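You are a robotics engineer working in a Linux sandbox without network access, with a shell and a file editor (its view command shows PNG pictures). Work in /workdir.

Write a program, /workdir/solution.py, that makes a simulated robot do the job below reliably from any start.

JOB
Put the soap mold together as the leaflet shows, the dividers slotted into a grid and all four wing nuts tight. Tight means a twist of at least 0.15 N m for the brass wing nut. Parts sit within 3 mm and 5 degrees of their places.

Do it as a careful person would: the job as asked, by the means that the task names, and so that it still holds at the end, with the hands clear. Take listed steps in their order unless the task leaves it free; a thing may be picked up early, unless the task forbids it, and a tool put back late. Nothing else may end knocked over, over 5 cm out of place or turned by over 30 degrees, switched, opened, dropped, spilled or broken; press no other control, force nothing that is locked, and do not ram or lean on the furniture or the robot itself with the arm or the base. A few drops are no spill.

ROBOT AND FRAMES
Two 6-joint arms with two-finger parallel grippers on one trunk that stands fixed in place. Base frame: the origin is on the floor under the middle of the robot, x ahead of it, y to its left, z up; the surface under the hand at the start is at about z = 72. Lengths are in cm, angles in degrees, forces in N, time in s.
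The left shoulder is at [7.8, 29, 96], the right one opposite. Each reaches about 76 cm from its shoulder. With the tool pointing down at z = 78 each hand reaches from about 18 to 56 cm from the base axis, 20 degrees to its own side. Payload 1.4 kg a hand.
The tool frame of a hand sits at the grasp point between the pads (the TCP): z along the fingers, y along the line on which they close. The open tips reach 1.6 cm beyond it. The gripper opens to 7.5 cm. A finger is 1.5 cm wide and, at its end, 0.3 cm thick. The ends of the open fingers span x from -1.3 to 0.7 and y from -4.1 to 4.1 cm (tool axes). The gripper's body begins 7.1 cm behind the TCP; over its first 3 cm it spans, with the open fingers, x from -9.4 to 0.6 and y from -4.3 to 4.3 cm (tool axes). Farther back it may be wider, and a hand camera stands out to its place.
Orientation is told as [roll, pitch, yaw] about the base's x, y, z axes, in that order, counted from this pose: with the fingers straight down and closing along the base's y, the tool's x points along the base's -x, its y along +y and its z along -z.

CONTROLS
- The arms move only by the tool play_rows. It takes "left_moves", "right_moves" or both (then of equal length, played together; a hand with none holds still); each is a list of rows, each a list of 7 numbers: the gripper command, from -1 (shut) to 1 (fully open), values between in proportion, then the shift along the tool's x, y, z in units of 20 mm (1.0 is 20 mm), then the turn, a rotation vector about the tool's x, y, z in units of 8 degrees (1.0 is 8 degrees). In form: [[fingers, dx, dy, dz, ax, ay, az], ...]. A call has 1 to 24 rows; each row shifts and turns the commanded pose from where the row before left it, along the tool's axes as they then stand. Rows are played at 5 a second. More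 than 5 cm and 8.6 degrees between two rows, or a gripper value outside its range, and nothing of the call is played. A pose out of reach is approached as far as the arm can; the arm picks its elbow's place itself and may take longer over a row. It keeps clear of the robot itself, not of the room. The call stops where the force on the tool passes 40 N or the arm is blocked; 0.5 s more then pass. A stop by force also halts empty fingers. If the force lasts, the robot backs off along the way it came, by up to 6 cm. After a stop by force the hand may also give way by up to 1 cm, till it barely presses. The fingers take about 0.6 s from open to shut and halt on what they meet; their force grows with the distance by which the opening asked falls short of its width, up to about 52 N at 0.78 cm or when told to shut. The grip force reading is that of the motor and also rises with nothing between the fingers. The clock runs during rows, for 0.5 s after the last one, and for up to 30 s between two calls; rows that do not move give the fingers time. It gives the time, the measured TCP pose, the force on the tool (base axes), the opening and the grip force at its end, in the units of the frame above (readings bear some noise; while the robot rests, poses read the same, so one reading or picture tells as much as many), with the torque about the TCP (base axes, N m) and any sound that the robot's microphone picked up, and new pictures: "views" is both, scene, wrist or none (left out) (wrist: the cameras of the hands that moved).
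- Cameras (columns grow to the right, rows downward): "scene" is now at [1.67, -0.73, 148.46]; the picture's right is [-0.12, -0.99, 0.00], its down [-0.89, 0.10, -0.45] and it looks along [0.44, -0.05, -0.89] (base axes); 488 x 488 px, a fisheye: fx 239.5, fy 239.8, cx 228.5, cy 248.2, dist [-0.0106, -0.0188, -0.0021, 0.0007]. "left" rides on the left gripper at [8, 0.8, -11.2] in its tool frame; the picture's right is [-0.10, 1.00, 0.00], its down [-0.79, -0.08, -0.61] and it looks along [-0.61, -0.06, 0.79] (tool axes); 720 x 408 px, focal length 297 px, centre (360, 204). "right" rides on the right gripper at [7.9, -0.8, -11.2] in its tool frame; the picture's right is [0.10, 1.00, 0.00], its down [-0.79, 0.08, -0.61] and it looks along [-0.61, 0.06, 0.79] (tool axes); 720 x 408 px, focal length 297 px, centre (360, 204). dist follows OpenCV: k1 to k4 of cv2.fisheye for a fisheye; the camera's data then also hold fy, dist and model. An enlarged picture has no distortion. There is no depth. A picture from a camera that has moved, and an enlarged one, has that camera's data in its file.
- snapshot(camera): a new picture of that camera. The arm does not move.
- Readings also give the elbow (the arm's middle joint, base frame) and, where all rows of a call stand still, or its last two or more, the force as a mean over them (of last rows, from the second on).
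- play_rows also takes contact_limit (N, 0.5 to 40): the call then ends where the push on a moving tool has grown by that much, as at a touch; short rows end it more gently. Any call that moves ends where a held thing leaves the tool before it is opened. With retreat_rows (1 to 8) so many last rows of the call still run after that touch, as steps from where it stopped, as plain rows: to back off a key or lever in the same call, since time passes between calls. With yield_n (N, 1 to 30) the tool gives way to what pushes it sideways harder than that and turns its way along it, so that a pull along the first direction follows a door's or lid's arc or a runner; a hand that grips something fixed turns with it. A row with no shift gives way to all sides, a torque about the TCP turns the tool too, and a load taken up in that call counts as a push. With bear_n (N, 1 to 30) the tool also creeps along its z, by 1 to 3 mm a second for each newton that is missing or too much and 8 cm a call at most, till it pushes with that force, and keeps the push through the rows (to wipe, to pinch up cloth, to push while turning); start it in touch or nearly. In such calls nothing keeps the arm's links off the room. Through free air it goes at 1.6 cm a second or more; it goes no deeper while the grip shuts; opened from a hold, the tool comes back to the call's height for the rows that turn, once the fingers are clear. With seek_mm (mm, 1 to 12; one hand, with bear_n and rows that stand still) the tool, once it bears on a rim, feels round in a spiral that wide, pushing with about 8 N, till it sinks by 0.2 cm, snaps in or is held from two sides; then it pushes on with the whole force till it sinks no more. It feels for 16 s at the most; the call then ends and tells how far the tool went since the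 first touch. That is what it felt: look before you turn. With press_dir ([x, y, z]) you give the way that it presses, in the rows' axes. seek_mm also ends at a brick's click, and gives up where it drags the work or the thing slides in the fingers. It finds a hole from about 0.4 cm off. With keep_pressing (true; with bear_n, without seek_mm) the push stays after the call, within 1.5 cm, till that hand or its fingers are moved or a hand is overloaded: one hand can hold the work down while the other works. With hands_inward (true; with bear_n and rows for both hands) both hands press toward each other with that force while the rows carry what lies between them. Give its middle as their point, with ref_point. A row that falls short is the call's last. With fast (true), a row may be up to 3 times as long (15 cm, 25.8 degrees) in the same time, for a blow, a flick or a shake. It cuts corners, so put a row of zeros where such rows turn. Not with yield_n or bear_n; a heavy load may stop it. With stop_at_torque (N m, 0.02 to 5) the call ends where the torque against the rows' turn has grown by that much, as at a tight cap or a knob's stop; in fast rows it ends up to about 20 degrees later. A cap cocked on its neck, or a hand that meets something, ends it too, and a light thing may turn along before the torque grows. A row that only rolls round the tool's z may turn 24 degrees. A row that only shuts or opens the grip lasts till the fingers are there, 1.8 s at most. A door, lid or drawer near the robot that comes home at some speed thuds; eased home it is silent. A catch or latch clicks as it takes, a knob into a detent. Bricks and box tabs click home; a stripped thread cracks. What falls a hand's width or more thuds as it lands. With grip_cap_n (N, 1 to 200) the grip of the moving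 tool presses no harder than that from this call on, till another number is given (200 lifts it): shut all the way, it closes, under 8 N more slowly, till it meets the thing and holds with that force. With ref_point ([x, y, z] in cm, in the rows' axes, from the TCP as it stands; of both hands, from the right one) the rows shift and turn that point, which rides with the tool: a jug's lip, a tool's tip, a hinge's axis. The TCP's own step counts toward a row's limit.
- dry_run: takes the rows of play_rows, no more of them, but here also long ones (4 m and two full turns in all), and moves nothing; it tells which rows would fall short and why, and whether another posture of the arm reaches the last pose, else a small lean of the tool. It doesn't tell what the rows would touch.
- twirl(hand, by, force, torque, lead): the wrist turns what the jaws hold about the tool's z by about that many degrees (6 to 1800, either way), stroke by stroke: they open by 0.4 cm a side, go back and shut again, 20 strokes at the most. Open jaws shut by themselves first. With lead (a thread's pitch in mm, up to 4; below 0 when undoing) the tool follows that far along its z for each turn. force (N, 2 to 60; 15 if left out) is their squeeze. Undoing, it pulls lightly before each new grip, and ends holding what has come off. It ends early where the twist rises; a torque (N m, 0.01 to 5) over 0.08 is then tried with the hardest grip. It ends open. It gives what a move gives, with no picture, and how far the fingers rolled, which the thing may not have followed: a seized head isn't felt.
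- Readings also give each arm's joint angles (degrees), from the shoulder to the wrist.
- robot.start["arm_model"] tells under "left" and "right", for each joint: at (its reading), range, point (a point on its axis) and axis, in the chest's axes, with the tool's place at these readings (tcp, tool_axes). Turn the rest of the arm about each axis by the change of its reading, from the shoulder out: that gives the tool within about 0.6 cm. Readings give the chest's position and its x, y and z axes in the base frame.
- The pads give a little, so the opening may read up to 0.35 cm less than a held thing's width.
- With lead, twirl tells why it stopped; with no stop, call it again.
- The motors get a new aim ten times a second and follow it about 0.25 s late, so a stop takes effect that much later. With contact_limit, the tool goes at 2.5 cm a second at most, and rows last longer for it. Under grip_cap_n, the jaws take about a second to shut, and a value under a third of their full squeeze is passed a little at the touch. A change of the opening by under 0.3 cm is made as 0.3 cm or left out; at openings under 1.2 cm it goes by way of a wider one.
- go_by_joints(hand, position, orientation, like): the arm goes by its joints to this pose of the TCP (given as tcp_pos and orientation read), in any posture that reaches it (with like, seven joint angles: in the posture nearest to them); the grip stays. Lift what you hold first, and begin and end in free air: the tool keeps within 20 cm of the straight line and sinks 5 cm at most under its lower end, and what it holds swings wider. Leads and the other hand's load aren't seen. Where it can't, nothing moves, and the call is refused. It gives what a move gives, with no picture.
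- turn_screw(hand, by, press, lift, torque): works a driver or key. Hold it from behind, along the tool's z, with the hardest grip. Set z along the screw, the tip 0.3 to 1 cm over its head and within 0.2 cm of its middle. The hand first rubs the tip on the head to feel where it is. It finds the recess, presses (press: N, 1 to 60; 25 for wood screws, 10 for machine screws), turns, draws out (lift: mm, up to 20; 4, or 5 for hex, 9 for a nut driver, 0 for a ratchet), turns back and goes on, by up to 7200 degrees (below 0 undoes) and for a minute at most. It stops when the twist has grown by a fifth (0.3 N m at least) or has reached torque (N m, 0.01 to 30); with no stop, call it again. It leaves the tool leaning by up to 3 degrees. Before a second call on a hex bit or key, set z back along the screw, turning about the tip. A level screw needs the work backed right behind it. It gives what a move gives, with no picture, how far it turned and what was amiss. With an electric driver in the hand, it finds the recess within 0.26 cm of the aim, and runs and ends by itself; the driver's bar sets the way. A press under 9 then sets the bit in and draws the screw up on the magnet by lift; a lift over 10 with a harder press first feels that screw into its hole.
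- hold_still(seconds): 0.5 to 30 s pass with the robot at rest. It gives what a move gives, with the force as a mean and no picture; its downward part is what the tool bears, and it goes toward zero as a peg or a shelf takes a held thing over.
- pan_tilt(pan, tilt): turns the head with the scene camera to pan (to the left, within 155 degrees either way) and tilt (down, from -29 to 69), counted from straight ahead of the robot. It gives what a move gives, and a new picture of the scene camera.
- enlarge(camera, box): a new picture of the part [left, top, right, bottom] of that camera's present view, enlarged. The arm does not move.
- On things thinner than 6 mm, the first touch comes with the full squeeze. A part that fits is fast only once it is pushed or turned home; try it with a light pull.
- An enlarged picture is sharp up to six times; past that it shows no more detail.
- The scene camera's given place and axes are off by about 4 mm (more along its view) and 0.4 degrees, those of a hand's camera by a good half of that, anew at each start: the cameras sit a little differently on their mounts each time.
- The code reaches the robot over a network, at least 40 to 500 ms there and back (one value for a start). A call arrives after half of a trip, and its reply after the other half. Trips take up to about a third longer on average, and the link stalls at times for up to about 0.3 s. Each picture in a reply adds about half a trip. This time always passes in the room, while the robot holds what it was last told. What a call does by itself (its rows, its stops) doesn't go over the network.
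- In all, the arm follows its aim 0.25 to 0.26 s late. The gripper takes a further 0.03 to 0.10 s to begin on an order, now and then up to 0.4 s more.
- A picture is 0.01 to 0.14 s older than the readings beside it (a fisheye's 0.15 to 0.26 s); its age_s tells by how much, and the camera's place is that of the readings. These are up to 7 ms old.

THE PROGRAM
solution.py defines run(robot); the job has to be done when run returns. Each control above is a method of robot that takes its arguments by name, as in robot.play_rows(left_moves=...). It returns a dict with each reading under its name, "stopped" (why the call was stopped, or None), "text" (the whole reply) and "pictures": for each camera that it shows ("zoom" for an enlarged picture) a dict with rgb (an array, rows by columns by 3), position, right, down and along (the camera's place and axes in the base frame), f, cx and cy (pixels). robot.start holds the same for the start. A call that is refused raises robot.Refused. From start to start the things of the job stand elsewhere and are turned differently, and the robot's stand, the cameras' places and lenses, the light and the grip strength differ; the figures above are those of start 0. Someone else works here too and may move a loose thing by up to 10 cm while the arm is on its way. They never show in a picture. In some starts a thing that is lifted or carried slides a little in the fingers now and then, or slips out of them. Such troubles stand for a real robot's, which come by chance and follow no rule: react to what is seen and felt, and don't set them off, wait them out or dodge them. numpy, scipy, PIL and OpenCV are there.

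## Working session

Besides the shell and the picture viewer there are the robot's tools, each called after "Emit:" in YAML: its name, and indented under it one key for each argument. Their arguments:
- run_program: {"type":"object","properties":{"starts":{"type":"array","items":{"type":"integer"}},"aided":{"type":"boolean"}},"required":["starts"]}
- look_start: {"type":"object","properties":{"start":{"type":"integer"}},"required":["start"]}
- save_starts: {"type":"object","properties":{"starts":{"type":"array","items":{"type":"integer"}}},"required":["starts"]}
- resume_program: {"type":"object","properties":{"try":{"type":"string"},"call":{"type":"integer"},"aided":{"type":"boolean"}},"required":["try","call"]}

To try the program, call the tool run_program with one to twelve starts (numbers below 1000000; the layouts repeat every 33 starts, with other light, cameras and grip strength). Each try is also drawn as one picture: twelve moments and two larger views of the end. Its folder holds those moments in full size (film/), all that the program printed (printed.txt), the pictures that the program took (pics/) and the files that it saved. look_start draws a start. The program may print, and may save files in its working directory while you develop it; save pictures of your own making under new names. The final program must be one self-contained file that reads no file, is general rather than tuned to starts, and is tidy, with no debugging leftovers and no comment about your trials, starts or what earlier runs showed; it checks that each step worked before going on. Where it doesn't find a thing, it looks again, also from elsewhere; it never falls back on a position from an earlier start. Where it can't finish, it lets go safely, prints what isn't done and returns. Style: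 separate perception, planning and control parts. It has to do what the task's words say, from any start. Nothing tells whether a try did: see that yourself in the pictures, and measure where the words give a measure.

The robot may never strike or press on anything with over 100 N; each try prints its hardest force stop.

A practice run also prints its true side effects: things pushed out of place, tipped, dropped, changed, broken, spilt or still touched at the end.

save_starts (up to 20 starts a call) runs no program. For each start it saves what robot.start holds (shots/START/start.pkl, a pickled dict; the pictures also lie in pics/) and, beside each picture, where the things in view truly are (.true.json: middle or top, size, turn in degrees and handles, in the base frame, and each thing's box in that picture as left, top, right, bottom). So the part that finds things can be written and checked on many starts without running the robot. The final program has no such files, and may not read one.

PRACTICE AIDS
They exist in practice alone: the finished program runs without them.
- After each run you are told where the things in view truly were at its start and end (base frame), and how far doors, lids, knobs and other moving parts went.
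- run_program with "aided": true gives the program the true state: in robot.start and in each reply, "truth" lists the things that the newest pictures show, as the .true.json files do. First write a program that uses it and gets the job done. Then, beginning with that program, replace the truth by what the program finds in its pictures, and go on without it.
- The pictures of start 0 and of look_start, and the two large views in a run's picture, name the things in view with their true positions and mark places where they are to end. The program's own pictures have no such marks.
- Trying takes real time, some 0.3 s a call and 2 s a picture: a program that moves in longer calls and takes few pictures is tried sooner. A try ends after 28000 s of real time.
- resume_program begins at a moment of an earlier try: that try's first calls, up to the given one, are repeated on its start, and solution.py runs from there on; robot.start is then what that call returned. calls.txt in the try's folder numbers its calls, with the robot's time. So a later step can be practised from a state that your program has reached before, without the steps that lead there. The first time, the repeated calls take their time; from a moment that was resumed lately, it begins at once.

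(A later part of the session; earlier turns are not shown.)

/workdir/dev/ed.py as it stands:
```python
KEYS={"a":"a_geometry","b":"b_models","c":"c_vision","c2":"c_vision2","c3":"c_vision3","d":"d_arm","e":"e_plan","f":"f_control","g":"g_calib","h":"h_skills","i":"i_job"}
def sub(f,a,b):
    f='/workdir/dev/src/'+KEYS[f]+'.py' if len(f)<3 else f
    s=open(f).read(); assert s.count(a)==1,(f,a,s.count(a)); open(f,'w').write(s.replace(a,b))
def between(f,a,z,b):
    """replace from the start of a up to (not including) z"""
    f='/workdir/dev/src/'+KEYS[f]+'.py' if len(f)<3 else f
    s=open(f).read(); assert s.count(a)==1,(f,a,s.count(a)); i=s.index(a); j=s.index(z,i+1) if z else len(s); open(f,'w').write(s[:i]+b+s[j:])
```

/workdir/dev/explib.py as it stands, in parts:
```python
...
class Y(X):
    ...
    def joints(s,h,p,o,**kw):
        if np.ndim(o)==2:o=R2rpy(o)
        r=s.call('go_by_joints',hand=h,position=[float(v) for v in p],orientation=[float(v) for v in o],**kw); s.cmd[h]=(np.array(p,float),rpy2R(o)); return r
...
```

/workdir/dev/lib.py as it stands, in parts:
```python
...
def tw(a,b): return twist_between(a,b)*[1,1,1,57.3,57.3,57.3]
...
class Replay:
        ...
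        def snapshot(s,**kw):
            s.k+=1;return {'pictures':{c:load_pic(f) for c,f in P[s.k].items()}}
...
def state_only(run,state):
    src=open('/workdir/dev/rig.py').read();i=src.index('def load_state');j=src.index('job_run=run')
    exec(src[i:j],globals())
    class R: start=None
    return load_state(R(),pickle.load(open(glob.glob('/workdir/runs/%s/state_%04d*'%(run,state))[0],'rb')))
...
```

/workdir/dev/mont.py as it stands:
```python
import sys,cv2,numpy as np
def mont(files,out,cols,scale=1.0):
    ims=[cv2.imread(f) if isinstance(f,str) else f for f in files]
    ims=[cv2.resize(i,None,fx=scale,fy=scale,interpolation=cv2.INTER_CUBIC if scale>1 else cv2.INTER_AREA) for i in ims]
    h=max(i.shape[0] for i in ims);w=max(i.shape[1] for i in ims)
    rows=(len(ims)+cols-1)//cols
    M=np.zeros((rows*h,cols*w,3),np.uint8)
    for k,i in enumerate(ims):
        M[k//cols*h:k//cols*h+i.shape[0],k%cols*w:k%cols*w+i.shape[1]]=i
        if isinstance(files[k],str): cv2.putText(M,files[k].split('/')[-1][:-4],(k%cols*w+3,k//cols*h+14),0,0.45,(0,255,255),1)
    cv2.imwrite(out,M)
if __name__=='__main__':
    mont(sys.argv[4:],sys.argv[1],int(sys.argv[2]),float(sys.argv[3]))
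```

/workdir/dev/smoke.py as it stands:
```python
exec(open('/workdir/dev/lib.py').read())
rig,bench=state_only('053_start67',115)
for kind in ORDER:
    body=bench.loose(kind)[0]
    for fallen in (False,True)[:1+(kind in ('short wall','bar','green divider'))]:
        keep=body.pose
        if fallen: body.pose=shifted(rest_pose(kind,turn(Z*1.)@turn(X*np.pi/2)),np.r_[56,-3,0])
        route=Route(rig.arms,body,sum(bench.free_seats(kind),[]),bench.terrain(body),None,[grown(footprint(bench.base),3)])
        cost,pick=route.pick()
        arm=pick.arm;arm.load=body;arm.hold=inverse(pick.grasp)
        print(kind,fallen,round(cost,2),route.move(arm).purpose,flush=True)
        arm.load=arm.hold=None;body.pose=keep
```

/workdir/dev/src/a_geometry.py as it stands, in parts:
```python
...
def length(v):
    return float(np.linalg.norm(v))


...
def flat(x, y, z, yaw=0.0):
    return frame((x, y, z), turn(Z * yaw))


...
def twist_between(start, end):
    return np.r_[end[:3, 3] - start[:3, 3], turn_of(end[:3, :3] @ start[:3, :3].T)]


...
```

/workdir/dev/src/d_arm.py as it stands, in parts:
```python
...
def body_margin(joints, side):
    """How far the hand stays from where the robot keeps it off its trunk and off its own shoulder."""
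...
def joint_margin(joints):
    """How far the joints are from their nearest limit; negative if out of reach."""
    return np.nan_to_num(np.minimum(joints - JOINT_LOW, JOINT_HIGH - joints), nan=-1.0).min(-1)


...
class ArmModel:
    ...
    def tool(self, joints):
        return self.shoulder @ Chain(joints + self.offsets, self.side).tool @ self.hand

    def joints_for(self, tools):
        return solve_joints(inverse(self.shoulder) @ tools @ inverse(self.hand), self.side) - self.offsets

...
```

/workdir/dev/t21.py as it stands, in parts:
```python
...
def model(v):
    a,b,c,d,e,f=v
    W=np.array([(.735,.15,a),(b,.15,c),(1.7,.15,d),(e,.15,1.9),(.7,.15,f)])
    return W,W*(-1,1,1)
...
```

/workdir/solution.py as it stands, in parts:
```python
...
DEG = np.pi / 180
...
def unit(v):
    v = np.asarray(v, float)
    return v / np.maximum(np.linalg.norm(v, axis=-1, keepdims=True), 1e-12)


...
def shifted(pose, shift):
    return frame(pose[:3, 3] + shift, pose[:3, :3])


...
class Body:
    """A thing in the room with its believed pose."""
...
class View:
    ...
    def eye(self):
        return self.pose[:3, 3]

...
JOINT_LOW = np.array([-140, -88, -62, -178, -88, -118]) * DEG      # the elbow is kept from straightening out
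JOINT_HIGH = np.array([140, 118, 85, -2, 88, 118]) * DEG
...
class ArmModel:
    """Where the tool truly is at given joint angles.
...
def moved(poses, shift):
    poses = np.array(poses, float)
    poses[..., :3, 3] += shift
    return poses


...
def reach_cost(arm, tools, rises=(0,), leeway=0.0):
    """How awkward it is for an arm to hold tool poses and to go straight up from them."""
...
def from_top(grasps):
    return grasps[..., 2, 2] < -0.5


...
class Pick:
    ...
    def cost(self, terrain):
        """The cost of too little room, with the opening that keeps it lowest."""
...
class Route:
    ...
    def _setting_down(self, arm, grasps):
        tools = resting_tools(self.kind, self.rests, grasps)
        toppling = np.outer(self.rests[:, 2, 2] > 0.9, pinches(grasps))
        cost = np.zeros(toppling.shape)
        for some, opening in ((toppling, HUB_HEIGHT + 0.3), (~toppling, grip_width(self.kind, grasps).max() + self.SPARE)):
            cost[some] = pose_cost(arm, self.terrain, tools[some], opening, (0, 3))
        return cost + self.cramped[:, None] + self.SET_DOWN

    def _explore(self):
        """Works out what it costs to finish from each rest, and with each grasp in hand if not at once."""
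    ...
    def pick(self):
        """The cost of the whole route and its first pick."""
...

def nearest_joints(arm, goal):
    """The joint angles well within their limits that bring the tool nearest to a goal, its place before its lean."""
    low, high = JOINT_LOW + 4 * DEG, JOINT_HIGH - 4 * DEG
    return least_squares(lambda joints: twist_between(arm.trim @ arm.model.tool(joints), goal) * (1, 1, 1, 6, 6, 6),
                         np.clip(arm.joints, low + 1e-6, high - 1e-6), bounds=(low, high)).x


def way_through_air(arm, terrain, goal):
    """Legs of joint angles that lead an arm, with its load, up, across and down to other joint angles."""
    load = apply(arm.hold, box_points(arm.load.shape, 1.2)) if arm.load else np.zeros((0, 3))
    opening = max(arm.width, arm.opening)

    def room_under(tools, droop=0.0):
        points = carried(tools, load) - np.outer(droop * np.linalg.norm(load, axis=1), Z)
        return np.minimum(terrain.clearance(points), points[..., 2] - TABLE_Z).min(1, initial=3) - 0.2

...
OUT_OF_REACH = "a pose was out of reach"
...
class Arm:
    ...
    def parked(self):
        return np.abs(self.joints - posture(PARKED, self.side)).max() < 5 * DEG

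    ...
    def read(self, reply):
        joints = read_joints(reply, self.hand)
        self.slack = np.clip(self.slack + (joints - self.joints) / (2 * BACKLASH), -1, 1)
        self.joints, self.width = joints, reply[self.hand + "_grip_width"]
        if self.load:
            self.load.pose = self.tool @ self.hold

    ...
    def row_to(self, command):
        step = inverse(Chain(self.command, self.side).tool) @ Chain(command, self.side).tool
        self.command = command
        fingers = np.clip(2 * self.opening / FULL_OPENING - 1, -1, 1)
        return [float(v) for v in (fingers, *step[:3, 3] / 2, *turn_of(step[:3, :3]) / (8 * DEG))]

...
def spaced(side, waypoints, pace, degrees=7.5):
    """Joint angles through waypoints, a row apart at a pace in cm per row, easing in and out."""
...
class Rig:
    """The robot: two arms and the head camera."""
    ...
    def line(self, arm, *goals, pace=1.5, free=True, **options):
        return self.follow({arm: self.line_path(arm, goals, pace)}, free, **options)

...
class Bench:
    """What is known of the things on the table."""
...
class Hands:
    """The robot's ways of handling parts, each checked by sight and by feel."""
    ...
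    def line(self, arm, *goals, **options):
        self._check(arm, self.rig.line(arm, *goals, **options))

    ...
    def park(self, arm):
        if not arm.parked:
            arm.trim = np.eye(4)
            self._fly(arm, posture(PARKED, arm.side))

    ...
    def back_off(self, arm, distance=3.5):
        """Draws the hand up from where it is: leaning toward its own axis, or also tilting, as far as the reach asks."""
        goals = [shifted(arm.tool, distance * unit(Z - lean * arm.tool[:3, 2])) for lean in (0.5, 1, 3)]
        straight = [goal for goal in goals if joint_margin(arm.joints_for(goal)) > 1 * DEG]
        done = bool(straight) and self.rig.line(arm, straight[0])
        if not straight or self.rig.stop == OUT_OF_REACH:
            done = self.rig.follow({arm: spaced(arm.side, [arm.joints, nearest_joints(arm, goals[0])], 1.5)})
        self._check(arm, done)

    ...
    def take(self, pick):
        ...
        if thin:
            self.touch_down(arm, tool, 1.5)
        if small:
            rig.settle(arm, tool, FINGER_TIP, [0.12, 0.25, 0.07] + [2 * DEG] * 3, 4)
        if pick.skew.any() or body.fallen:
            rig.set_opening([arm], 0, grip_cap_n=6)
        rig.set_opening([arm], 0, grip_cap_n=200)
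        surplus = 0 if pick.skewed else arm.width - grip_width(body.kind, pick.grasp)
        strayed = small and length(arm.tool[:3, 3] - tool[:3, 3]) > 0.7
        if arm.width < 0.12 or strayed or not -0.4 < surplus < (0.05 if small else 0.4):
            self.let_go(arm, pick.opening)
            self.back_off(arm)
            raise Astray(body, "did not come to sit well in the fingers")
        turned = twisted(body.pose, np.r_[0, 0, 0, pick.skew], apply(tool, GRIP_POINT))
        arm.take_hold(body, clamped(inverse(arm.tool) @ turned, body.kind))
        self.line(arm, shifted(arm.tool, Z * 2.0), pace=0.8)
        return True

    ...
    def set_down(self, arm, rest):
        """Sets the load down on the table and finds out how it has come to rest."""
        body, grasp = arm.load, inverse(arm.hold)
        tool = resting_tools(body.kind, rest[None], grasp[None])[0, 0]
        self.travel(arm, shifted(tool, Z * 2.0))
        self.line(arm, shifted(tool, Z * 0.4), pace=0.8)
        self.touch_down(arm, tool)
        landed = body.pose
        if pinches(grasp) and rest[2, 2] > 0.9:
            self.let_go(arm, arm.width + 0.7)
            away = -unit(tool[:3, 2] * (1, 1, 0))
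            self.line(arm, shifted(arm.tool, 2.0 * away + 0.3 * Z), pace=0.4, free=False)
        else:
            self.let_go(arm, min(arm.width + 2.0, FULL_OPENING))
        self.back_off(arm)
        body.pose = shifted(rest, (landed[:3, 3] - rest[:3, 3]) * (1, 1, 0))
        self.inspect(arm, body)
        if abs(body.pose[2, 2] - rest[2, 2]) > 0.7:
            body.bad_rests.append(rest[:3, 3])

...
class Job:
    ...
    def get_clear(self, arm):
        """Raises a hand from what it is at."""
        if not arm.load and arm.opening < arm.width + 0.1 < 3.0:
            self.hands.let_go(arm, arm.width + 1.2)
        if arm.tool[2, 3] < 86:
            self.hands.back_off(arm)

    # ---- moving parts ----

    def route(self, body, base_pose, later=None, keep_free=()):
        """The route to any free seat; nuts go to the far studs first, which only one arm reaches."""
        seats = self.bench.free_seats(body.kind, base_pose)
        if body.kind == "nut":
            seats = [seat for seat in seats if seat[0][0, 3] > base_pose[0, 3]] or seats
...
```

Emit:
resume_program:
  try: "057_start97"
  call: 566

```text
start 97: the program crashed; ended at 1042 s after 0 calls; force stops 0; side effects: none; picture: runs/058_start97/film.png
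truly, at the start (base frame, cm): long mold wall middle [53.1, 12.6, 74.5], turned -4.0 degrees; short mold wall middle [57.7, -56.7, 74.5], turned 155.0 degrees; dark clamp bar middle [50.0, -49.6, 72.6], turned 0.0 degrees; long mold wall middle [31.2, 3.4, 74.5], turned 110.0 degrees; short mold wall middle [68.7, -36.5, 74.5], turned 108.0 degrees; dark clamp bar middle [64.4, 39.0, 72.6], turned 173.0 degrees; long white divider middle [44.0, 30.3, 75.0], turned 4.0 degrees; long white divider middle [44.3, 26.1, 75.0], turned 4.0 degrees; short green divider middle [52.4, -31.1, 75.0], turned 15.0 degrees; short green divider middle [53.5, -35.2, 75.0], turned 15.0 degrees; short green divider middle [54.6, -39.3, 75.0], turned 15.0 degrees; short green divider middle [55.6, -43.3, 75.0], turned 15.0 degrees; brass wing nut middle [56.7, 20.7, 72.7], turned -106.0 degrees; brass wing nut middle [43.2, 19.3, 72.7], turned -64.0 degrees; brass wing nut middle [43.6, -25.1, 72.7], turned 175.0 degrees; wide divider holder middle [54.0, -37.2, 73.0], turned -75.0 degrees
truly, at the end (base frame, cm): long mold wall middle [44.2, -4.4, 76.9], turned -91.0 degrees; short mold wall middle [35.6, -15.6, 76.9], turned 179.0 degrees; dark clamp bar middle [35.7, -15.5, 80.0], turned -1.0 degrees; long mold wall middle [27.5, -4.1, 76.9], turned 89.0 degrees; short mold wall middle [36.0, 7.1, 76.9], turned -1.0 degrees; dark clamp bar middle [36.1, 7.1, 80.0], turned 179.0 degrees; long white divider middle [38.3, -4.3, 76.6], turned -91.0 degrees; long white divider middle [33.3, -4.2, 76.6], turned -91.0 degrees; short green divider middle [35.8, -6.5, 76.6], turned -1.0 degrees; short green divider middle [35.7, -10.8, 76.6], turned -1.0 degrees; short green divider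 middle [36.0, 2.3, 76.6], turned -1.0 degrees; short green divider middle [35.8, -2.2, 76.6], turned -1.0 degrees; brass wing nut middle [33.3, -39.5, 72.6], turned 32.0 degrees; brass wing nut middle [44.7, 6.9, 81.5], turned 39.0 degrees; brass wing nut middle [43.6, -25.1, 72.7], turned 175.0 degrees; wide divider holder middle [54.0, -37.0, 73.0], turned -76.0 degrees
time: 1041.8
left_tcp_pos: [31.71, -35.09, 74.78]
left_orientation: [-57.8, 1.9, 47.7]
left_ft_force: [0.0, 1.5, 0.3]
left_ft_torque: [-0.05, -0.03, -0.06]
left_grip_width: 1.61
left_gripper_force: 0.0
left_joint angles: [70.5, 78.8, 0.0, 56.9, -10.5, 112.6, 107.4]
left_elbow: [15.32, 3.71, 101.09]
left hand out of reach, approached as far as the arm can: row 1 (row 1: the arm would meet the robot's body; short by 1.5 cm and 1.0 degrees)
right_tcp_pos: [13.81, -55.76, 97.69]
right_orientation: [-0.9, 0.0, -59.8]
right_ft_force: [1.1, -1.9, 0.2]
right_ft_torque: [0.0, 0.01, -0.03]
right_grip_width: 3.1
right_gripper_force: 0.0
right_joint angles: [-70.8, 8.6, 0.0, 96.0, 75.3, 90.9, -11.0]
right_elbow: [7.91, -35.59, 122.11]
left joints allow a turn about the tool's z of: [0.0, -10.0]
chest position: [-0.01, 0.01, 95.99]
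chest axes: [[1.0, 0.0, 0.0], [0.0, 1.0, 0.0], [0.0, 0.0, 1.0]]
head pan, tilt: [0.0, 58.0]
Traceback (most recent call last):
  File "solution.py", line 3618, in run
    rig=Rig(robot);arm=rig.arms[0]
  File "solution.py", line 2398, in __init__
    self.arms = [Arm(hand, robot.start) for hand in HANDS]
                 ~~~^^^^^^^^^^^^^^^^^^^
  File "solution.py", line 2280, in __init__
    self.picture, self.tint = reply["pictures"][hand], np.zeros(3)
                              ~~~~~~~~~~~~~~~~~^^^^^^
KeyError: 'left'
```

```bash
cd /workdir; sed -n 1,50p dev/src/d_arm.py; grep -n "dry_run" dev/e*.py | head -5; cat > dev/e30.py <<'E'
def run(robot):
    np.set_printoptions(precision=1,suppress=True,linewidth=200)
    start=dict(robot.start);start['pictures']={c:robot.snapshot(camera=c)['pictures'][c] for c in ('left','right','scene')}
    class R:
        def __getattr__(s,n): return getattr(robot,n)
    r=R();r.start=start
    rig=Rig(r);arm=rig.arms[0]
    print('joints',arm.joints/DEG,'body',body_margin(arm.joints[None],arm.side),'margin',joint_margin(arm.joints)/DEG)
    def dry(q):
        rows=[];a=arm.command.copy()
        for j in np.linspace(a,q,9)[1:]: rows.append(arm.row_to(j))
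        arm.command=a
        t=robot.dry_run(left_moves=rows)['text']
        return t
    for k in range(6):
        for d in (-6,6):
            q=arm.joints.copy();q[k]+=d*DEG
            print(k,d,body_margin(q[None],1),dry(q)[:170].replace('\n',' '))
    goals = [shifted(arm.tool, 3.5 * unit(Z - lean * arm.tool[:3, 2])) for lean in (0.5, 1, 3)]
    for g in goals: print(arm.joints_for(g)/DEG,body_margin(arm.joints_for(g)[None],1),dry(arm.joints_for(g))[:170])
E
python3 - <<'E'
s=open('/workdir/dev/bak/solution_057.py').read()
open('/workdir/solution.py','w').write(s+'\n'+open('/workdir/dev/e30.py').read())
E
python3 -m py_compile solution.py
```

```text
# ======================================================================================
# The arm's kinematics
# ======================================================================================

HANDS = {"left": 1, "right": -1}
SHOULDER = np.array([6.0, 30.0, 96.0])
SHOULDER_LINK, UPPER_ARM, FOREARM = X * 2.0, Z * 26.4, np.array([24.5, 0, 6.0])
WRIST_LINK, HAND_LINK = Z * -7.4, np.array([-4.4, 0, -16.63])
LINKS = (SHOULDER_LINK, UPPER_ARM, FOREARM, WRIST_LINK, 0 * Z, HAND_LINK)
JOINT_AXES = (Z, Y, Y, Y, X, Z)
JOINT_LOW = np.array([-140, -88, -62, -178, -88, -118]) * DEG      # the elbow is kept from straightening out
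JOINT_HIGH = np.array([140, 118, 85, -2, 88, 118]) * DEG
STIFFNESS = np.array([8000, 8000, 8000, 2500, 1000, 1000])      # of the joints, in N cm per radian
TRUNK = (17.2, 45.0, 87.0)                                      # the hands must stay beyond one of these
WRIST_BAR = (14.5, 45.0, 86.0)                                  # a box that the wrists must keep away from
HAND_OUTLINE = np.array([(x, y * side, z) for side in both(1) for x, y, z in [
    (0, 4.1, 1.6), (0.2, 6.0, -3.5), (-9.9, 5.4, -4.7), (-8.8, 4.8, -10.3), (9.1, 1.3, -11.0), (9.6, 1.5, -13.0)]])


def joints_from_reading(degrees, side):
    """Joint angles as used here: the same senses for both arms, all zero with the tool down."""
    a = np.array(degrees, float)
    return np.array([-side * a[0], a[1], a[3] - 90, a[4] - 90, side * (a[5] - 90), side * a[6]]) * DEG


class Chain:
    """An arm at some joint angles: each joint's place and axis, and the tool's pose."""

    def __init__(self, joints, side):
        place, rotation = SHOULDER * (1, side, 1), np.eye(3)
        self.places, self.axes = np.zeros((6, 3)), np.zeros((6, 3))
        for i, (angle, axis, link) in enumerate(zip(joints, JOINT_AXES, LINKS)):
            self.places[i], self.axes[i] = place, rotation @ axis
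            rotation = rotation @ turn(axis * angle)
            place = place + rotation @ link
        self.tool = frame(place, rotation @ TOOL_DOWN)

    def give(self, direction):
        """How far the tool gives way along a direction, in cm for each newton."""
        return float(((direction @ self.rates()[:3]) ** 2 / STIFFNESS).sum())

    def bend(self, force):
        """By how much the joints are to be led beyond where they stand, for the tool to push with a force."""
        return force @ self.rates()[:3] / STIFFNESS

    def rates(self, point=None):
        """The twist at a point (the TCP if none is given) for each joint's turn, as columns."""
        point = self.tool[:3, 3] if point is None else point
        return np.hstack([np.cross(self.axes, point - self.places), self.axes]).T

dev/e14.py:19:        try: txt=robot.dry_run(left_moves=rows)['text']
dev/explib.py:12:        if name!='dry_run': s.n+=1
```

Emit:
resume_program:
  try: "057_start97"
  call: 566

```text
start 97: the program ran to its end; ended at 1043 s after 18 calls; force stops 0; side effects: none; picture: runs/059_start97/film.png
truly, at the start (base frame, cm): long mold wall middle [53.1, 12.6, 74.5], turned -4.0 degrees; short mold wall middle [57.7, -56.7, 74.5], turned 155.0 degrees; dark clamp bar middle [50.0, -49.6, 72.6], turned 0.0 degrees; long mold wall middle [31.2, 3.4, 74.5], turned 110.0 degrees; short mold wall middle [68.7, -36.5, 74.5], turned 108.0 degrees; dark clamp bar middle [64.4, 39.0, 72.6], turned 173.0 degrees; long white divider middle [44.0, 30.3, 75.0], turned 4.0 degrees; long white divider middle [44.3, 26.1, 75.0], turned 4.0 degrees; short green divider middle [52.4, -31.1, 75.0], turned 15.0 degrees; short green divider middle [53.5, -35.2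, 75.0], turned 15.0 degrees; short green divider middle [54.6, -39.3, 75.0], turned 15.0 degrees; short green divider middle [55.6, -43.3, 75.0], turned 15.0 degrees; brass wing nut middle [56.7, 20.7, 72.7], turned -106.0 degrees; brass wing nut middle [43.2, 19.3, 72.7], turned -64.0 degrees; brass wing nut middle [43.6, -25.1, 72.7], turned 175.0 degrees; wide divider holder middle [54.0, -37.2, 73.0], turned -75.0 degrees
truly, at the end (base frame, cm): long mold wall middle [44.2, -4.4, 76.9], turned -91.0 degrees; dark clamp bar middle [35.7, -15.5, 80.0], turned -1.0 degrees; dark clamp bar middle [36.1, 7.1, 80.0], turned 179.0 degrees; long white divider middle [38.3, -4.3, 76.6], turned -91.0 degrees; long white divider middle [33.3, -4.2, 76.6], turned -91.0 degrees; short green divider middle [35.8, -6.5, 76.6], turned -1.0 degrees; short green divider middle [35.7, -10.8, 76.6], turned -1.0 degrees; brass wing nut middle [33.3, -39.5, 72.6], turned 32.0 degrees; wide divider holder middle [54.0, -37.0, 73.0], turned -76.0 degrees; soap mold base middle [35.9, -4.2, 76.8], turned -91.0 degrees
joints [ -70.5   78.8  -33.1 -100.5   22.6  107.4] body [-0.5] margin 10.584250378846862
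0 -6 [-6.3] left hand would fall short: row 1, 2, 3, 4, 5, 6, 7, 8 (row 1: the arm would meet the robot's body; short by 0.9 cm and 1.0 degrees; no clear posture reaches the last pos
0 6 [5.8] every row is in reach
1 -6 [0.3] every row is in reach
1 6 [-1.2] left hand would fall short: row 1, 2, 3, 4, 5, 6, 7, 8 (row 1: the arm would meet the robot's body; short by 0.9 cm and 1.0 degrees; another posture of the arm reaches th
2 -6 [0.1] every row is in reach
2 6 [-1.3] left hand would fall short: row 1, 2, 3, 4, 5, 6, 7, 8 (row 1: the arm would meet the robot's body; short by 0.6 cm and 1.0 degrees; another posture of the arm reaches th
3 -6 [-0.3] every row is in reach
3 6 [-0.8] left hand would fall short: row 1, 2, 3, 4, 5, 6, 7, 8 (row 1: the arm would meet the robot's body; short by 0.3 cm and 1.0 degrees; no clear posture reaches the last pos
4 -6 [-1.7] every row is in reach
4 6 [0.7] every row is in reach
5 -6 [-1.] every row is in reach
5 6 [0.] every row is in reach
[ -71.    71.1  -25.2 -100.6   23.   107.7] [-1.3] left hand would fall short: row 1, 2, 3, 4, 5, 6, 7, 8 (row 1: the arm would meet the robot's body; short by 0.4 cm and 0.0 degrees; no clear posture reaches the last pos
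[ -71.3   70.3  -22.7 -102.2   23.3  107.9] [-1.8] left hand would fall short: row 1, 2, 3, 4, 5, 6, 7, 8 (row 1: the arm would meet the robot's body; short by 0.4 cm and 0.0 degrees; no clear posture reaches the last pos
[ -71.7   69.7  -19.9 -104.3   23.6  108.2] [-2.3] left hand would fall short: row 1, 2, 3, 4, 5, 6, 7, 8 (row 1: the arm would meet the robot's body; short by 0.4 cm and 0.0 degrees; no clear posture reaches the last pos
```

```bash
cd /workdir; cp dev/bak/solution_057.py solution.py; sed -n 195,332p dev/src/e_plan.py; grep -n "def fallen" -A4 dev/src/b_models.py; grep -h " shut " runs/04[4-9]_start*/trace.txt runs/05[0-6]_start*/trace.txt | wc -l
```

```text
    pad = PAD @ axes.T
    over = pad @ up - (pad @ up).min() - rise
    return np.mean([a + (b - a) * u / (u - v) for a, b, u, v in zip(pad, np.roll(pad, 1, 0), over, np.roll(over, 1))
                    if u * v < 0], 0)


def nut_grasps():
    """Grasps across the hub of a nut that stands, and on the hub's ends for one that lies with its y axis up."""
    grasps = []
    for tilt, flip in itertools.product(np.array([0, 15, -15, 30, -30]) * DEG, both(1)):
        axes = tool_axes((np.sin(tilt), 0, -np.cos(tilt)), flip * Y)
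        grasps.append(frame(Z * (0.6 - 0.3 * abs(tilt)) - pad_point(axes, Z, 0.3), axes))
    for tilt, flip in itertools.product(np.array([0, 15, -15, 28, -28, 38, -38, 47, -47]) * DEG, both(1)):
        axes = tool_axes((np.sin(tilt), -np.cos(tilt), 0), flip * Z)
        depth = PINCH + 0.25 * abs(tilt)
        grasps.append(frame((0, HUB / 2 - depth / 3, HUB_HEIGHT / 2) - pad_point(axes, Y, depth * 2 / 3), axes))
    return np.array(grasps)


def pinches(grasps):
    """Whether grasps close on a part's top and bottom."""
    return np.abs(grasps[..., 2, 1]) > 0.7


def from_top(grasps):
    return grasps[..., 2, 2] < -0.5


def grip_width(kind, grasps):
    height = HUB_HEIGHT if kind == "nut" else 2 * SHAPES[kind].high[2]
    return np.where(pinches(grasps), height, HANDLING[kind].thickness)


GRASPS = {kind: nut_grasps() if kind == "nut" else top_grasps(kind) for kind in HANDLING}
HUB_GRASP = GRASPS["nut"][3]          # it leans so that the wrist stays over the nut as the hand turns


def grasp_cost(kind, grasps, fitting):
    """How unsteady grasps are, for carrying a part or for fitting it."""
    tilt, slant = np.arccos(np.clip(-grasps[..., 2, 2], -1, 1)), np.arcsin(np.abs(grasps[..., 0, 2]))
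    if kind == "nut":
        return np.where((tilt < 23 * DEG) | (not fitting), 0.6 * (slant / (45 * DEG)) ** 2, np.inf)
    lever = np.abs(carried(grasps, GRIP_POINT[None])[..., 0, 0]) / HANDLING[kind].lever
    depth = (carried(grasps, PAD)[..., 2] * np.sign(grasps[..., 2:3, 2])).max(-1) + SHAPES[kind].high[2]
    shallow = 3 * np.clip(HANDLING[kind].depth - 0.4 - depth, 0, None) ** 2 * ~pinches(grasps)
    if fitting:
        return np.where((lever < 1.1) & (tilt < 40 * DEG), 0.6 * lever ** 2 + 0.6 * (tilt / (35 * DEG)) ** 2 + shallow, np.inf)
    thin = pinches(grasps) * kind.endswith("divider")
    return 0.15 * lever ** 2 + (0.3 + 1.5 * thin) * (slant / (45 * DEG)) ** 2 + shallow


def resting_tools(kind, rests, grasps):
    """The tool poses for setting a part down at each rest with each grasp."""
    tools = rests[:, None] @ grasps
    if kind == "nut":
        leans = NUT_TOPPLE * pinches(grasps)
        topple = np.array([frame(Z * HUB / 2 * np.sin(lean), turn(unit(np.cross(Z, grasp[:3, 2])) * lean))
                           for lean, grasp in zip(leans, grasps)])
        standing = rests[:, 2, 2] > 0.9
        tools[standing] = rests[standing, None] @ topple @ grasps
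    return tools


def jaws_round(body, tool):
    """Where a body reaches from and to across the jaws, within what the fingers sweep on their way in."""
    if body.kind == "nut":
        points = np.vstack([solid.corners for solid in body.shape.solids])
    else:
        points = box_points(body.shape, 0.35)
    x, y, z = apply(inverse(tool) @ body.pose, points).T
    swept = (z < 1.9) & (x < 1.1) & (x > np.interp(z, *np.array(FINGER_SECTIONS)[::-1].T[:2]) - 0.4)
    if body.kind == "nut":
        swept[:] = True
    if not swept.any() or z[swept].min() < -5.5:
        return -np.inf, np.inf
    return y[swept].min(), y[swept].max()


class Pick:
    """One way to take a body. A skewed pick comes in askew, so that the jaws turn the body as they shut."""

    BACK = 3.5

    def __init__(self, arm, body, grasp, skew=np.zeros(3), opening=None):
        self.arm, self.body, self.grasp, self.skew, self.opening = arm, body, grasp, skew, opening

    @property
    def skewed(self):
        return length(self.skew) > 12 * DEG

    @property
    def tool(self):
        tool = level_pose(self.body) @ self.grasp
        tool = twisted(tool, np.r_[0, 0, 0, self.skew], apply(tool, GRIP_POINT))
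        if self.skew.any():
            span = np.clip(jaws_round(self.body, tool), -9, 9)
            tool = tool @ frame(Y * span.mean())
        return tool

    @classmethod
    def before(cls, tool):
        """The pose from which the hand comes in."""
        return shifted(tool, cls.BACK * unit(Z * 0.5 - tool[:3, 2]))

    def cost(self, terrain):
        """The cost of too little room, with the opening that keeps it lowest."""
        tool = self.tool
        width = np.ptp(jaws_round(self.body, tool)) if self.skew.any() else float(grip_width(self.body.kind, self.grasp))
        way = np.array([blend(tool, self.before(tool), share) for share in (0, 0.3, 0.6, 1)])
        options = [(float(shortage(terrain.room(self.arm, way, width + 2 * play).min(), 1.0)) + (1.0 - play), width + 2 * play)
                   for play in (1.0, 0.7, 0.45) if width + 2 * play <= FULL_OPENING]
        cost, self.opening = min(options, default=(np.inf, None))
        if self.skewed and self.body.kind != "nut":
            spread = (HANDLING[self.body.kind].thickness / 2 + 1.0) * np.tan(abs(self.skew[2]))
            cost += float(shortage(self.body.shape.high[0] - abs(apply(self.grasp, GRIP_POINT)[0]) - spread - 0.6, 1.0))
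        if self.skewed and np.isfinite(cost):
            turning = [twisted(self.body.pose, np.r_[0, 0, 0, self.skew * share], apply(tool, GRIP_POINT))
                       for share in (0.3, 0.6, 1)]
            swept = carried(np.array(turning), box_points(self.body.shape, 0.8))
            cost += 4 * np.clip(0.5 - terrain.clearance(swept).min(), 0, 1)
        return cost + float(reach_cost(self.arm, way).max())


def skews_for(body):
    """Turns by which a pick may be askew, the parts of them that roll the body, and their costs."""
    if body.kind == "nut":
        yaws, rolls = range(0, 91, 15), (0, 15, 30) if body.pose[2, 2] < -0.3 else (0,)
    elif body.fallen:
        yaws, rolls = (0, 10, 20), (0, 15, 30)
    elif body.kind.endswith("divider"):
        yaws, rolls = (0,), (0,)
    else:
        yaws, rolls = (0, 10, 20, 30, 40, 48), (0, 10, 20, 30, 40, 48) if body.kind == "short wall" else (0, 10)
    pairs = np.array([(yaw, roll) for yaw in signed(yaws) for roll in signed(rolls)
                      if body.kind == "nut" or np.hypot(yaw, roll) < 55])
    skews = np.array([turn_of(turn(Z * yaw) @ turn(body.pose[:3, 0] * roll)) for yaw, roll in pairs * DEG])
    return skews, pairs[:, 1], 3.0 * pairs.any(1) + ((pairs / (30, 25)) ** 2).sum(1)

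205:    def fallen(self):
206-        """Whether it is a wall, a divider or a bar that does not stand upright."""
207-        return self.kind != "nut" and self.pose[2, 2] < 0.998
208-
209-
1149
```

```bash
cd /workdir/dev; grep -n "^def unit" -A3 src/a_geometry.py; cat > p.py <<'E'
from ed import *
sub('h','''        strayed = small and length(arm.tool[:3, 3] - tool[:3, 3]) > 0.7
''','''        strayed = small and from_top(pick.grasp) and length(arm.tool[:3, 3] - tool[:3, 3]) > 0.7
''')
sub('h','''        straight = [goal for goal in goals if joint_margin(arm.joints_for(goal)) > 1 * DEG]
''','''        straight = [goal for goal, joints in zip(goals, arm.joints_for(np.array(goals)))
                    if joint_margin(joints) > 1 * DEG and body_margin(joints[None], arm.side)[0] > 0]
''')
sub('h','''            away = -unit(tool[:3, 2] * (1, 1, 0))
            self.line(arm, shifted(arm.tool, 2.0 * away + 0.3 * Z), pace=0.4, free=False)
''','''            self.line(arm, slipped_out(arm.tool), pace=0.4, free=False)
''')
sub('e','''def jaws_round(body, tool):''','''def slipped_out(tools):
    """Where hands go, nearly level, to get their lower finger out from under what they have set down."""
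    ahead = tools[..., :3, 2] * (1, 1, 0)
    return moved(tools, 0.3 * Z - 2.0 * ahead / np.linalg.norm(ahead, axis=-1, keepdims=True))


def jaws_round(body, tool):''')
sub('e','''        return cost + self.cramped[:, None] + self.SET_DOWN

''','''        leaving = toppling & np.isfinite(cost)
        if leaving.any():
            cost[leaving] += 2.0 * np.isinf(reach_cost(arm, slipped_out(tools[leaving]), (0,), 0.3))
        return cost + self.cramped[:, None] + self.SET_DOWN

''')
between('e','def nearest_joints(arm, goal):','def way_through_air','''def nearest_joints(arm, goal):
    """The joint angles within their limits and clear of the trunk that bring the tool nearest to a goal."""
    def misses(joints):
        return np.r_[twist_between(arm.trim @ arm.model.tool(joints), goal) * (1, 1, 1, 6, 6, 6),
                     3 * min(body_margin(joints[None], arm.side)[0] - 1.0, 0)]

    low, high = JOINT_LOW + 4 * DEG, JOINT_HIGH - 4 * DEG
    return least_squares(misses, np.clip(arm.joints, low + 1e-6, high - 1e-6), bounds=(low, high)).x


''')
sub('i','''        """Raises a hand from what it is at."""
''','''        """Raises a hand from what it is at; an empty one that cannot go straight up is parked."""
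''')
sub('i','''            self.hands.back_off(arm)

''','''            try:
                self.hands.back_off(arm)
            except Trouble:
                if arm.load or self.rig.stop != OUT_OF_REACH:
                    raise
                self.hands.park(arm)

''')
E
python3 p.py; cd ..; python3 dev/smoke.py; cat > dev/e30.py <<'E'
def run(robot):
    np.set_printoptions(precision=1,suppress=True,linewidth=200)
    start=dict(robot.start);start['pictures']={c:robot.snapshot(camera=c)['pictures'][c] for c in ('left','right','scene')}
    class R:
        def __getattr__(s,n): return getattr(robot,n)
    r=R();r.start=start
    rig=Rig(r);arm=rig.arms[0]
    hands=Hands(rig,Bench([Body('base',flat(35.9,-4.2,72,-1*DEG))]))
    for k in range(3):
        hands.back_off(arm)
        print(arm.tool[:3,3],arm.joints/DEG,body_margin(arm.joints[None],1),rig.stop)
    hands.park(arm);print(arm.parked)
E
python3 dev/final.py; cp solution.py dev/bak/solution_060.py; cat dev/e30.py >> solution.py
```

```text
29:def unit(v):
30-    v = np.asarray(v, float)
31-    return v / np.maximum(np.linalg.norm(v, axis=-1, keepdims=True), 1e-12)
32-
long wall False 0.66 fit
short wall False 0.29 fit
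short wall True 5.26 pass
white divider False 0.06 fit
green divider False 0.02 fit
green divider True 6.59 pass
bar False 0.0 fit
bar True 4.21 pass
nut False 0.63 fit
never used: []
undefined: set()
suspect words: [] lines 3630 longest 131
```

```bash
cd /workdir/dev; cat > p.py <<'E'
from ed import *
sub('e','''    ahead = tools[..., :3, 2] * (1, 1, 0)
    return moved(tools, 0.3 * Z - 2.0 * ahead / np.linalg.norm(ahead, axis=-1, keepdims=True))
''','''    return moved(tools, 0.3 * Z - 2.0 * unit(tools[..., :3, 2] * (1, 1, 0)))
''')
E
python3 p.py; cd ..; python3 dev/smoke.py | tail -1; cat > /tmp/t3.py <<'E'
exec(open('/workdir/dev/lib.py').read())
rig,bench=state_only('053_start67',115)
arm=rig.arms[0];arm.model=ArmModel(1);arm.trim=np.eye(4)
arm.joints=np.array([-70.5,78.8,-33.1,-100.5,22.6,107.4])*DEG
goals=[shifted(arm.tool,3.5*unit(Z-lean*arm.tool[:3,2])) for lean in (0.5,1,3)]
print([goal[:3,3] for goal, joints in zip(goals, arm.joints_for(np.array(goals))) if joint_margin(joints) > 1 * DEG and body_margin(joints[None], arm.side)[0] > 0])
q=nearest_joints(arm,goals[0]);print(q/DEG,body_margin(q[None],1),tw(arm.tool,arm.model.tool(q)),[body_margin(j[None],1)[0].round(2) for j in spaced(1,[arm.joints,q],1.5)])
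print(slipped_out(arm.tool)[:3,3]-arm.tool[:3,3], body_margin(arm.joints_for(np.full((1,4,4),np.nan)),1) if 0 else '')
far=shifted(arm.tool,X*60);J=arm.joints_for(np.array([far]));print(joint_margin(J[0]))
E
python3 /tmp/t3.py; python3 dev/final.py; cp solution.py dev/bak/solution_060.py; rm -rf dev/bak/src_060; cp -r dev/src dev/bak/src_060; md5sum solution.py
```

```text
nut False 0.63 fit
[]
[-67.99  72.02 -31.51 -89.45  12.59 113.29] [0.91] [ 0.    0.76  3.32 -0.   11.28 -1.87] [np.float64(-0.06), np.float64(0.42), np.float64(0.91)]
[-1.45  1.38  0.3 ] 
-1.0
never used: []
undefined: set()
suspect words: [] lines 3629 longest 131
6c22f809fa9fd95454bc24bb55d5bd4b  solution.py
```

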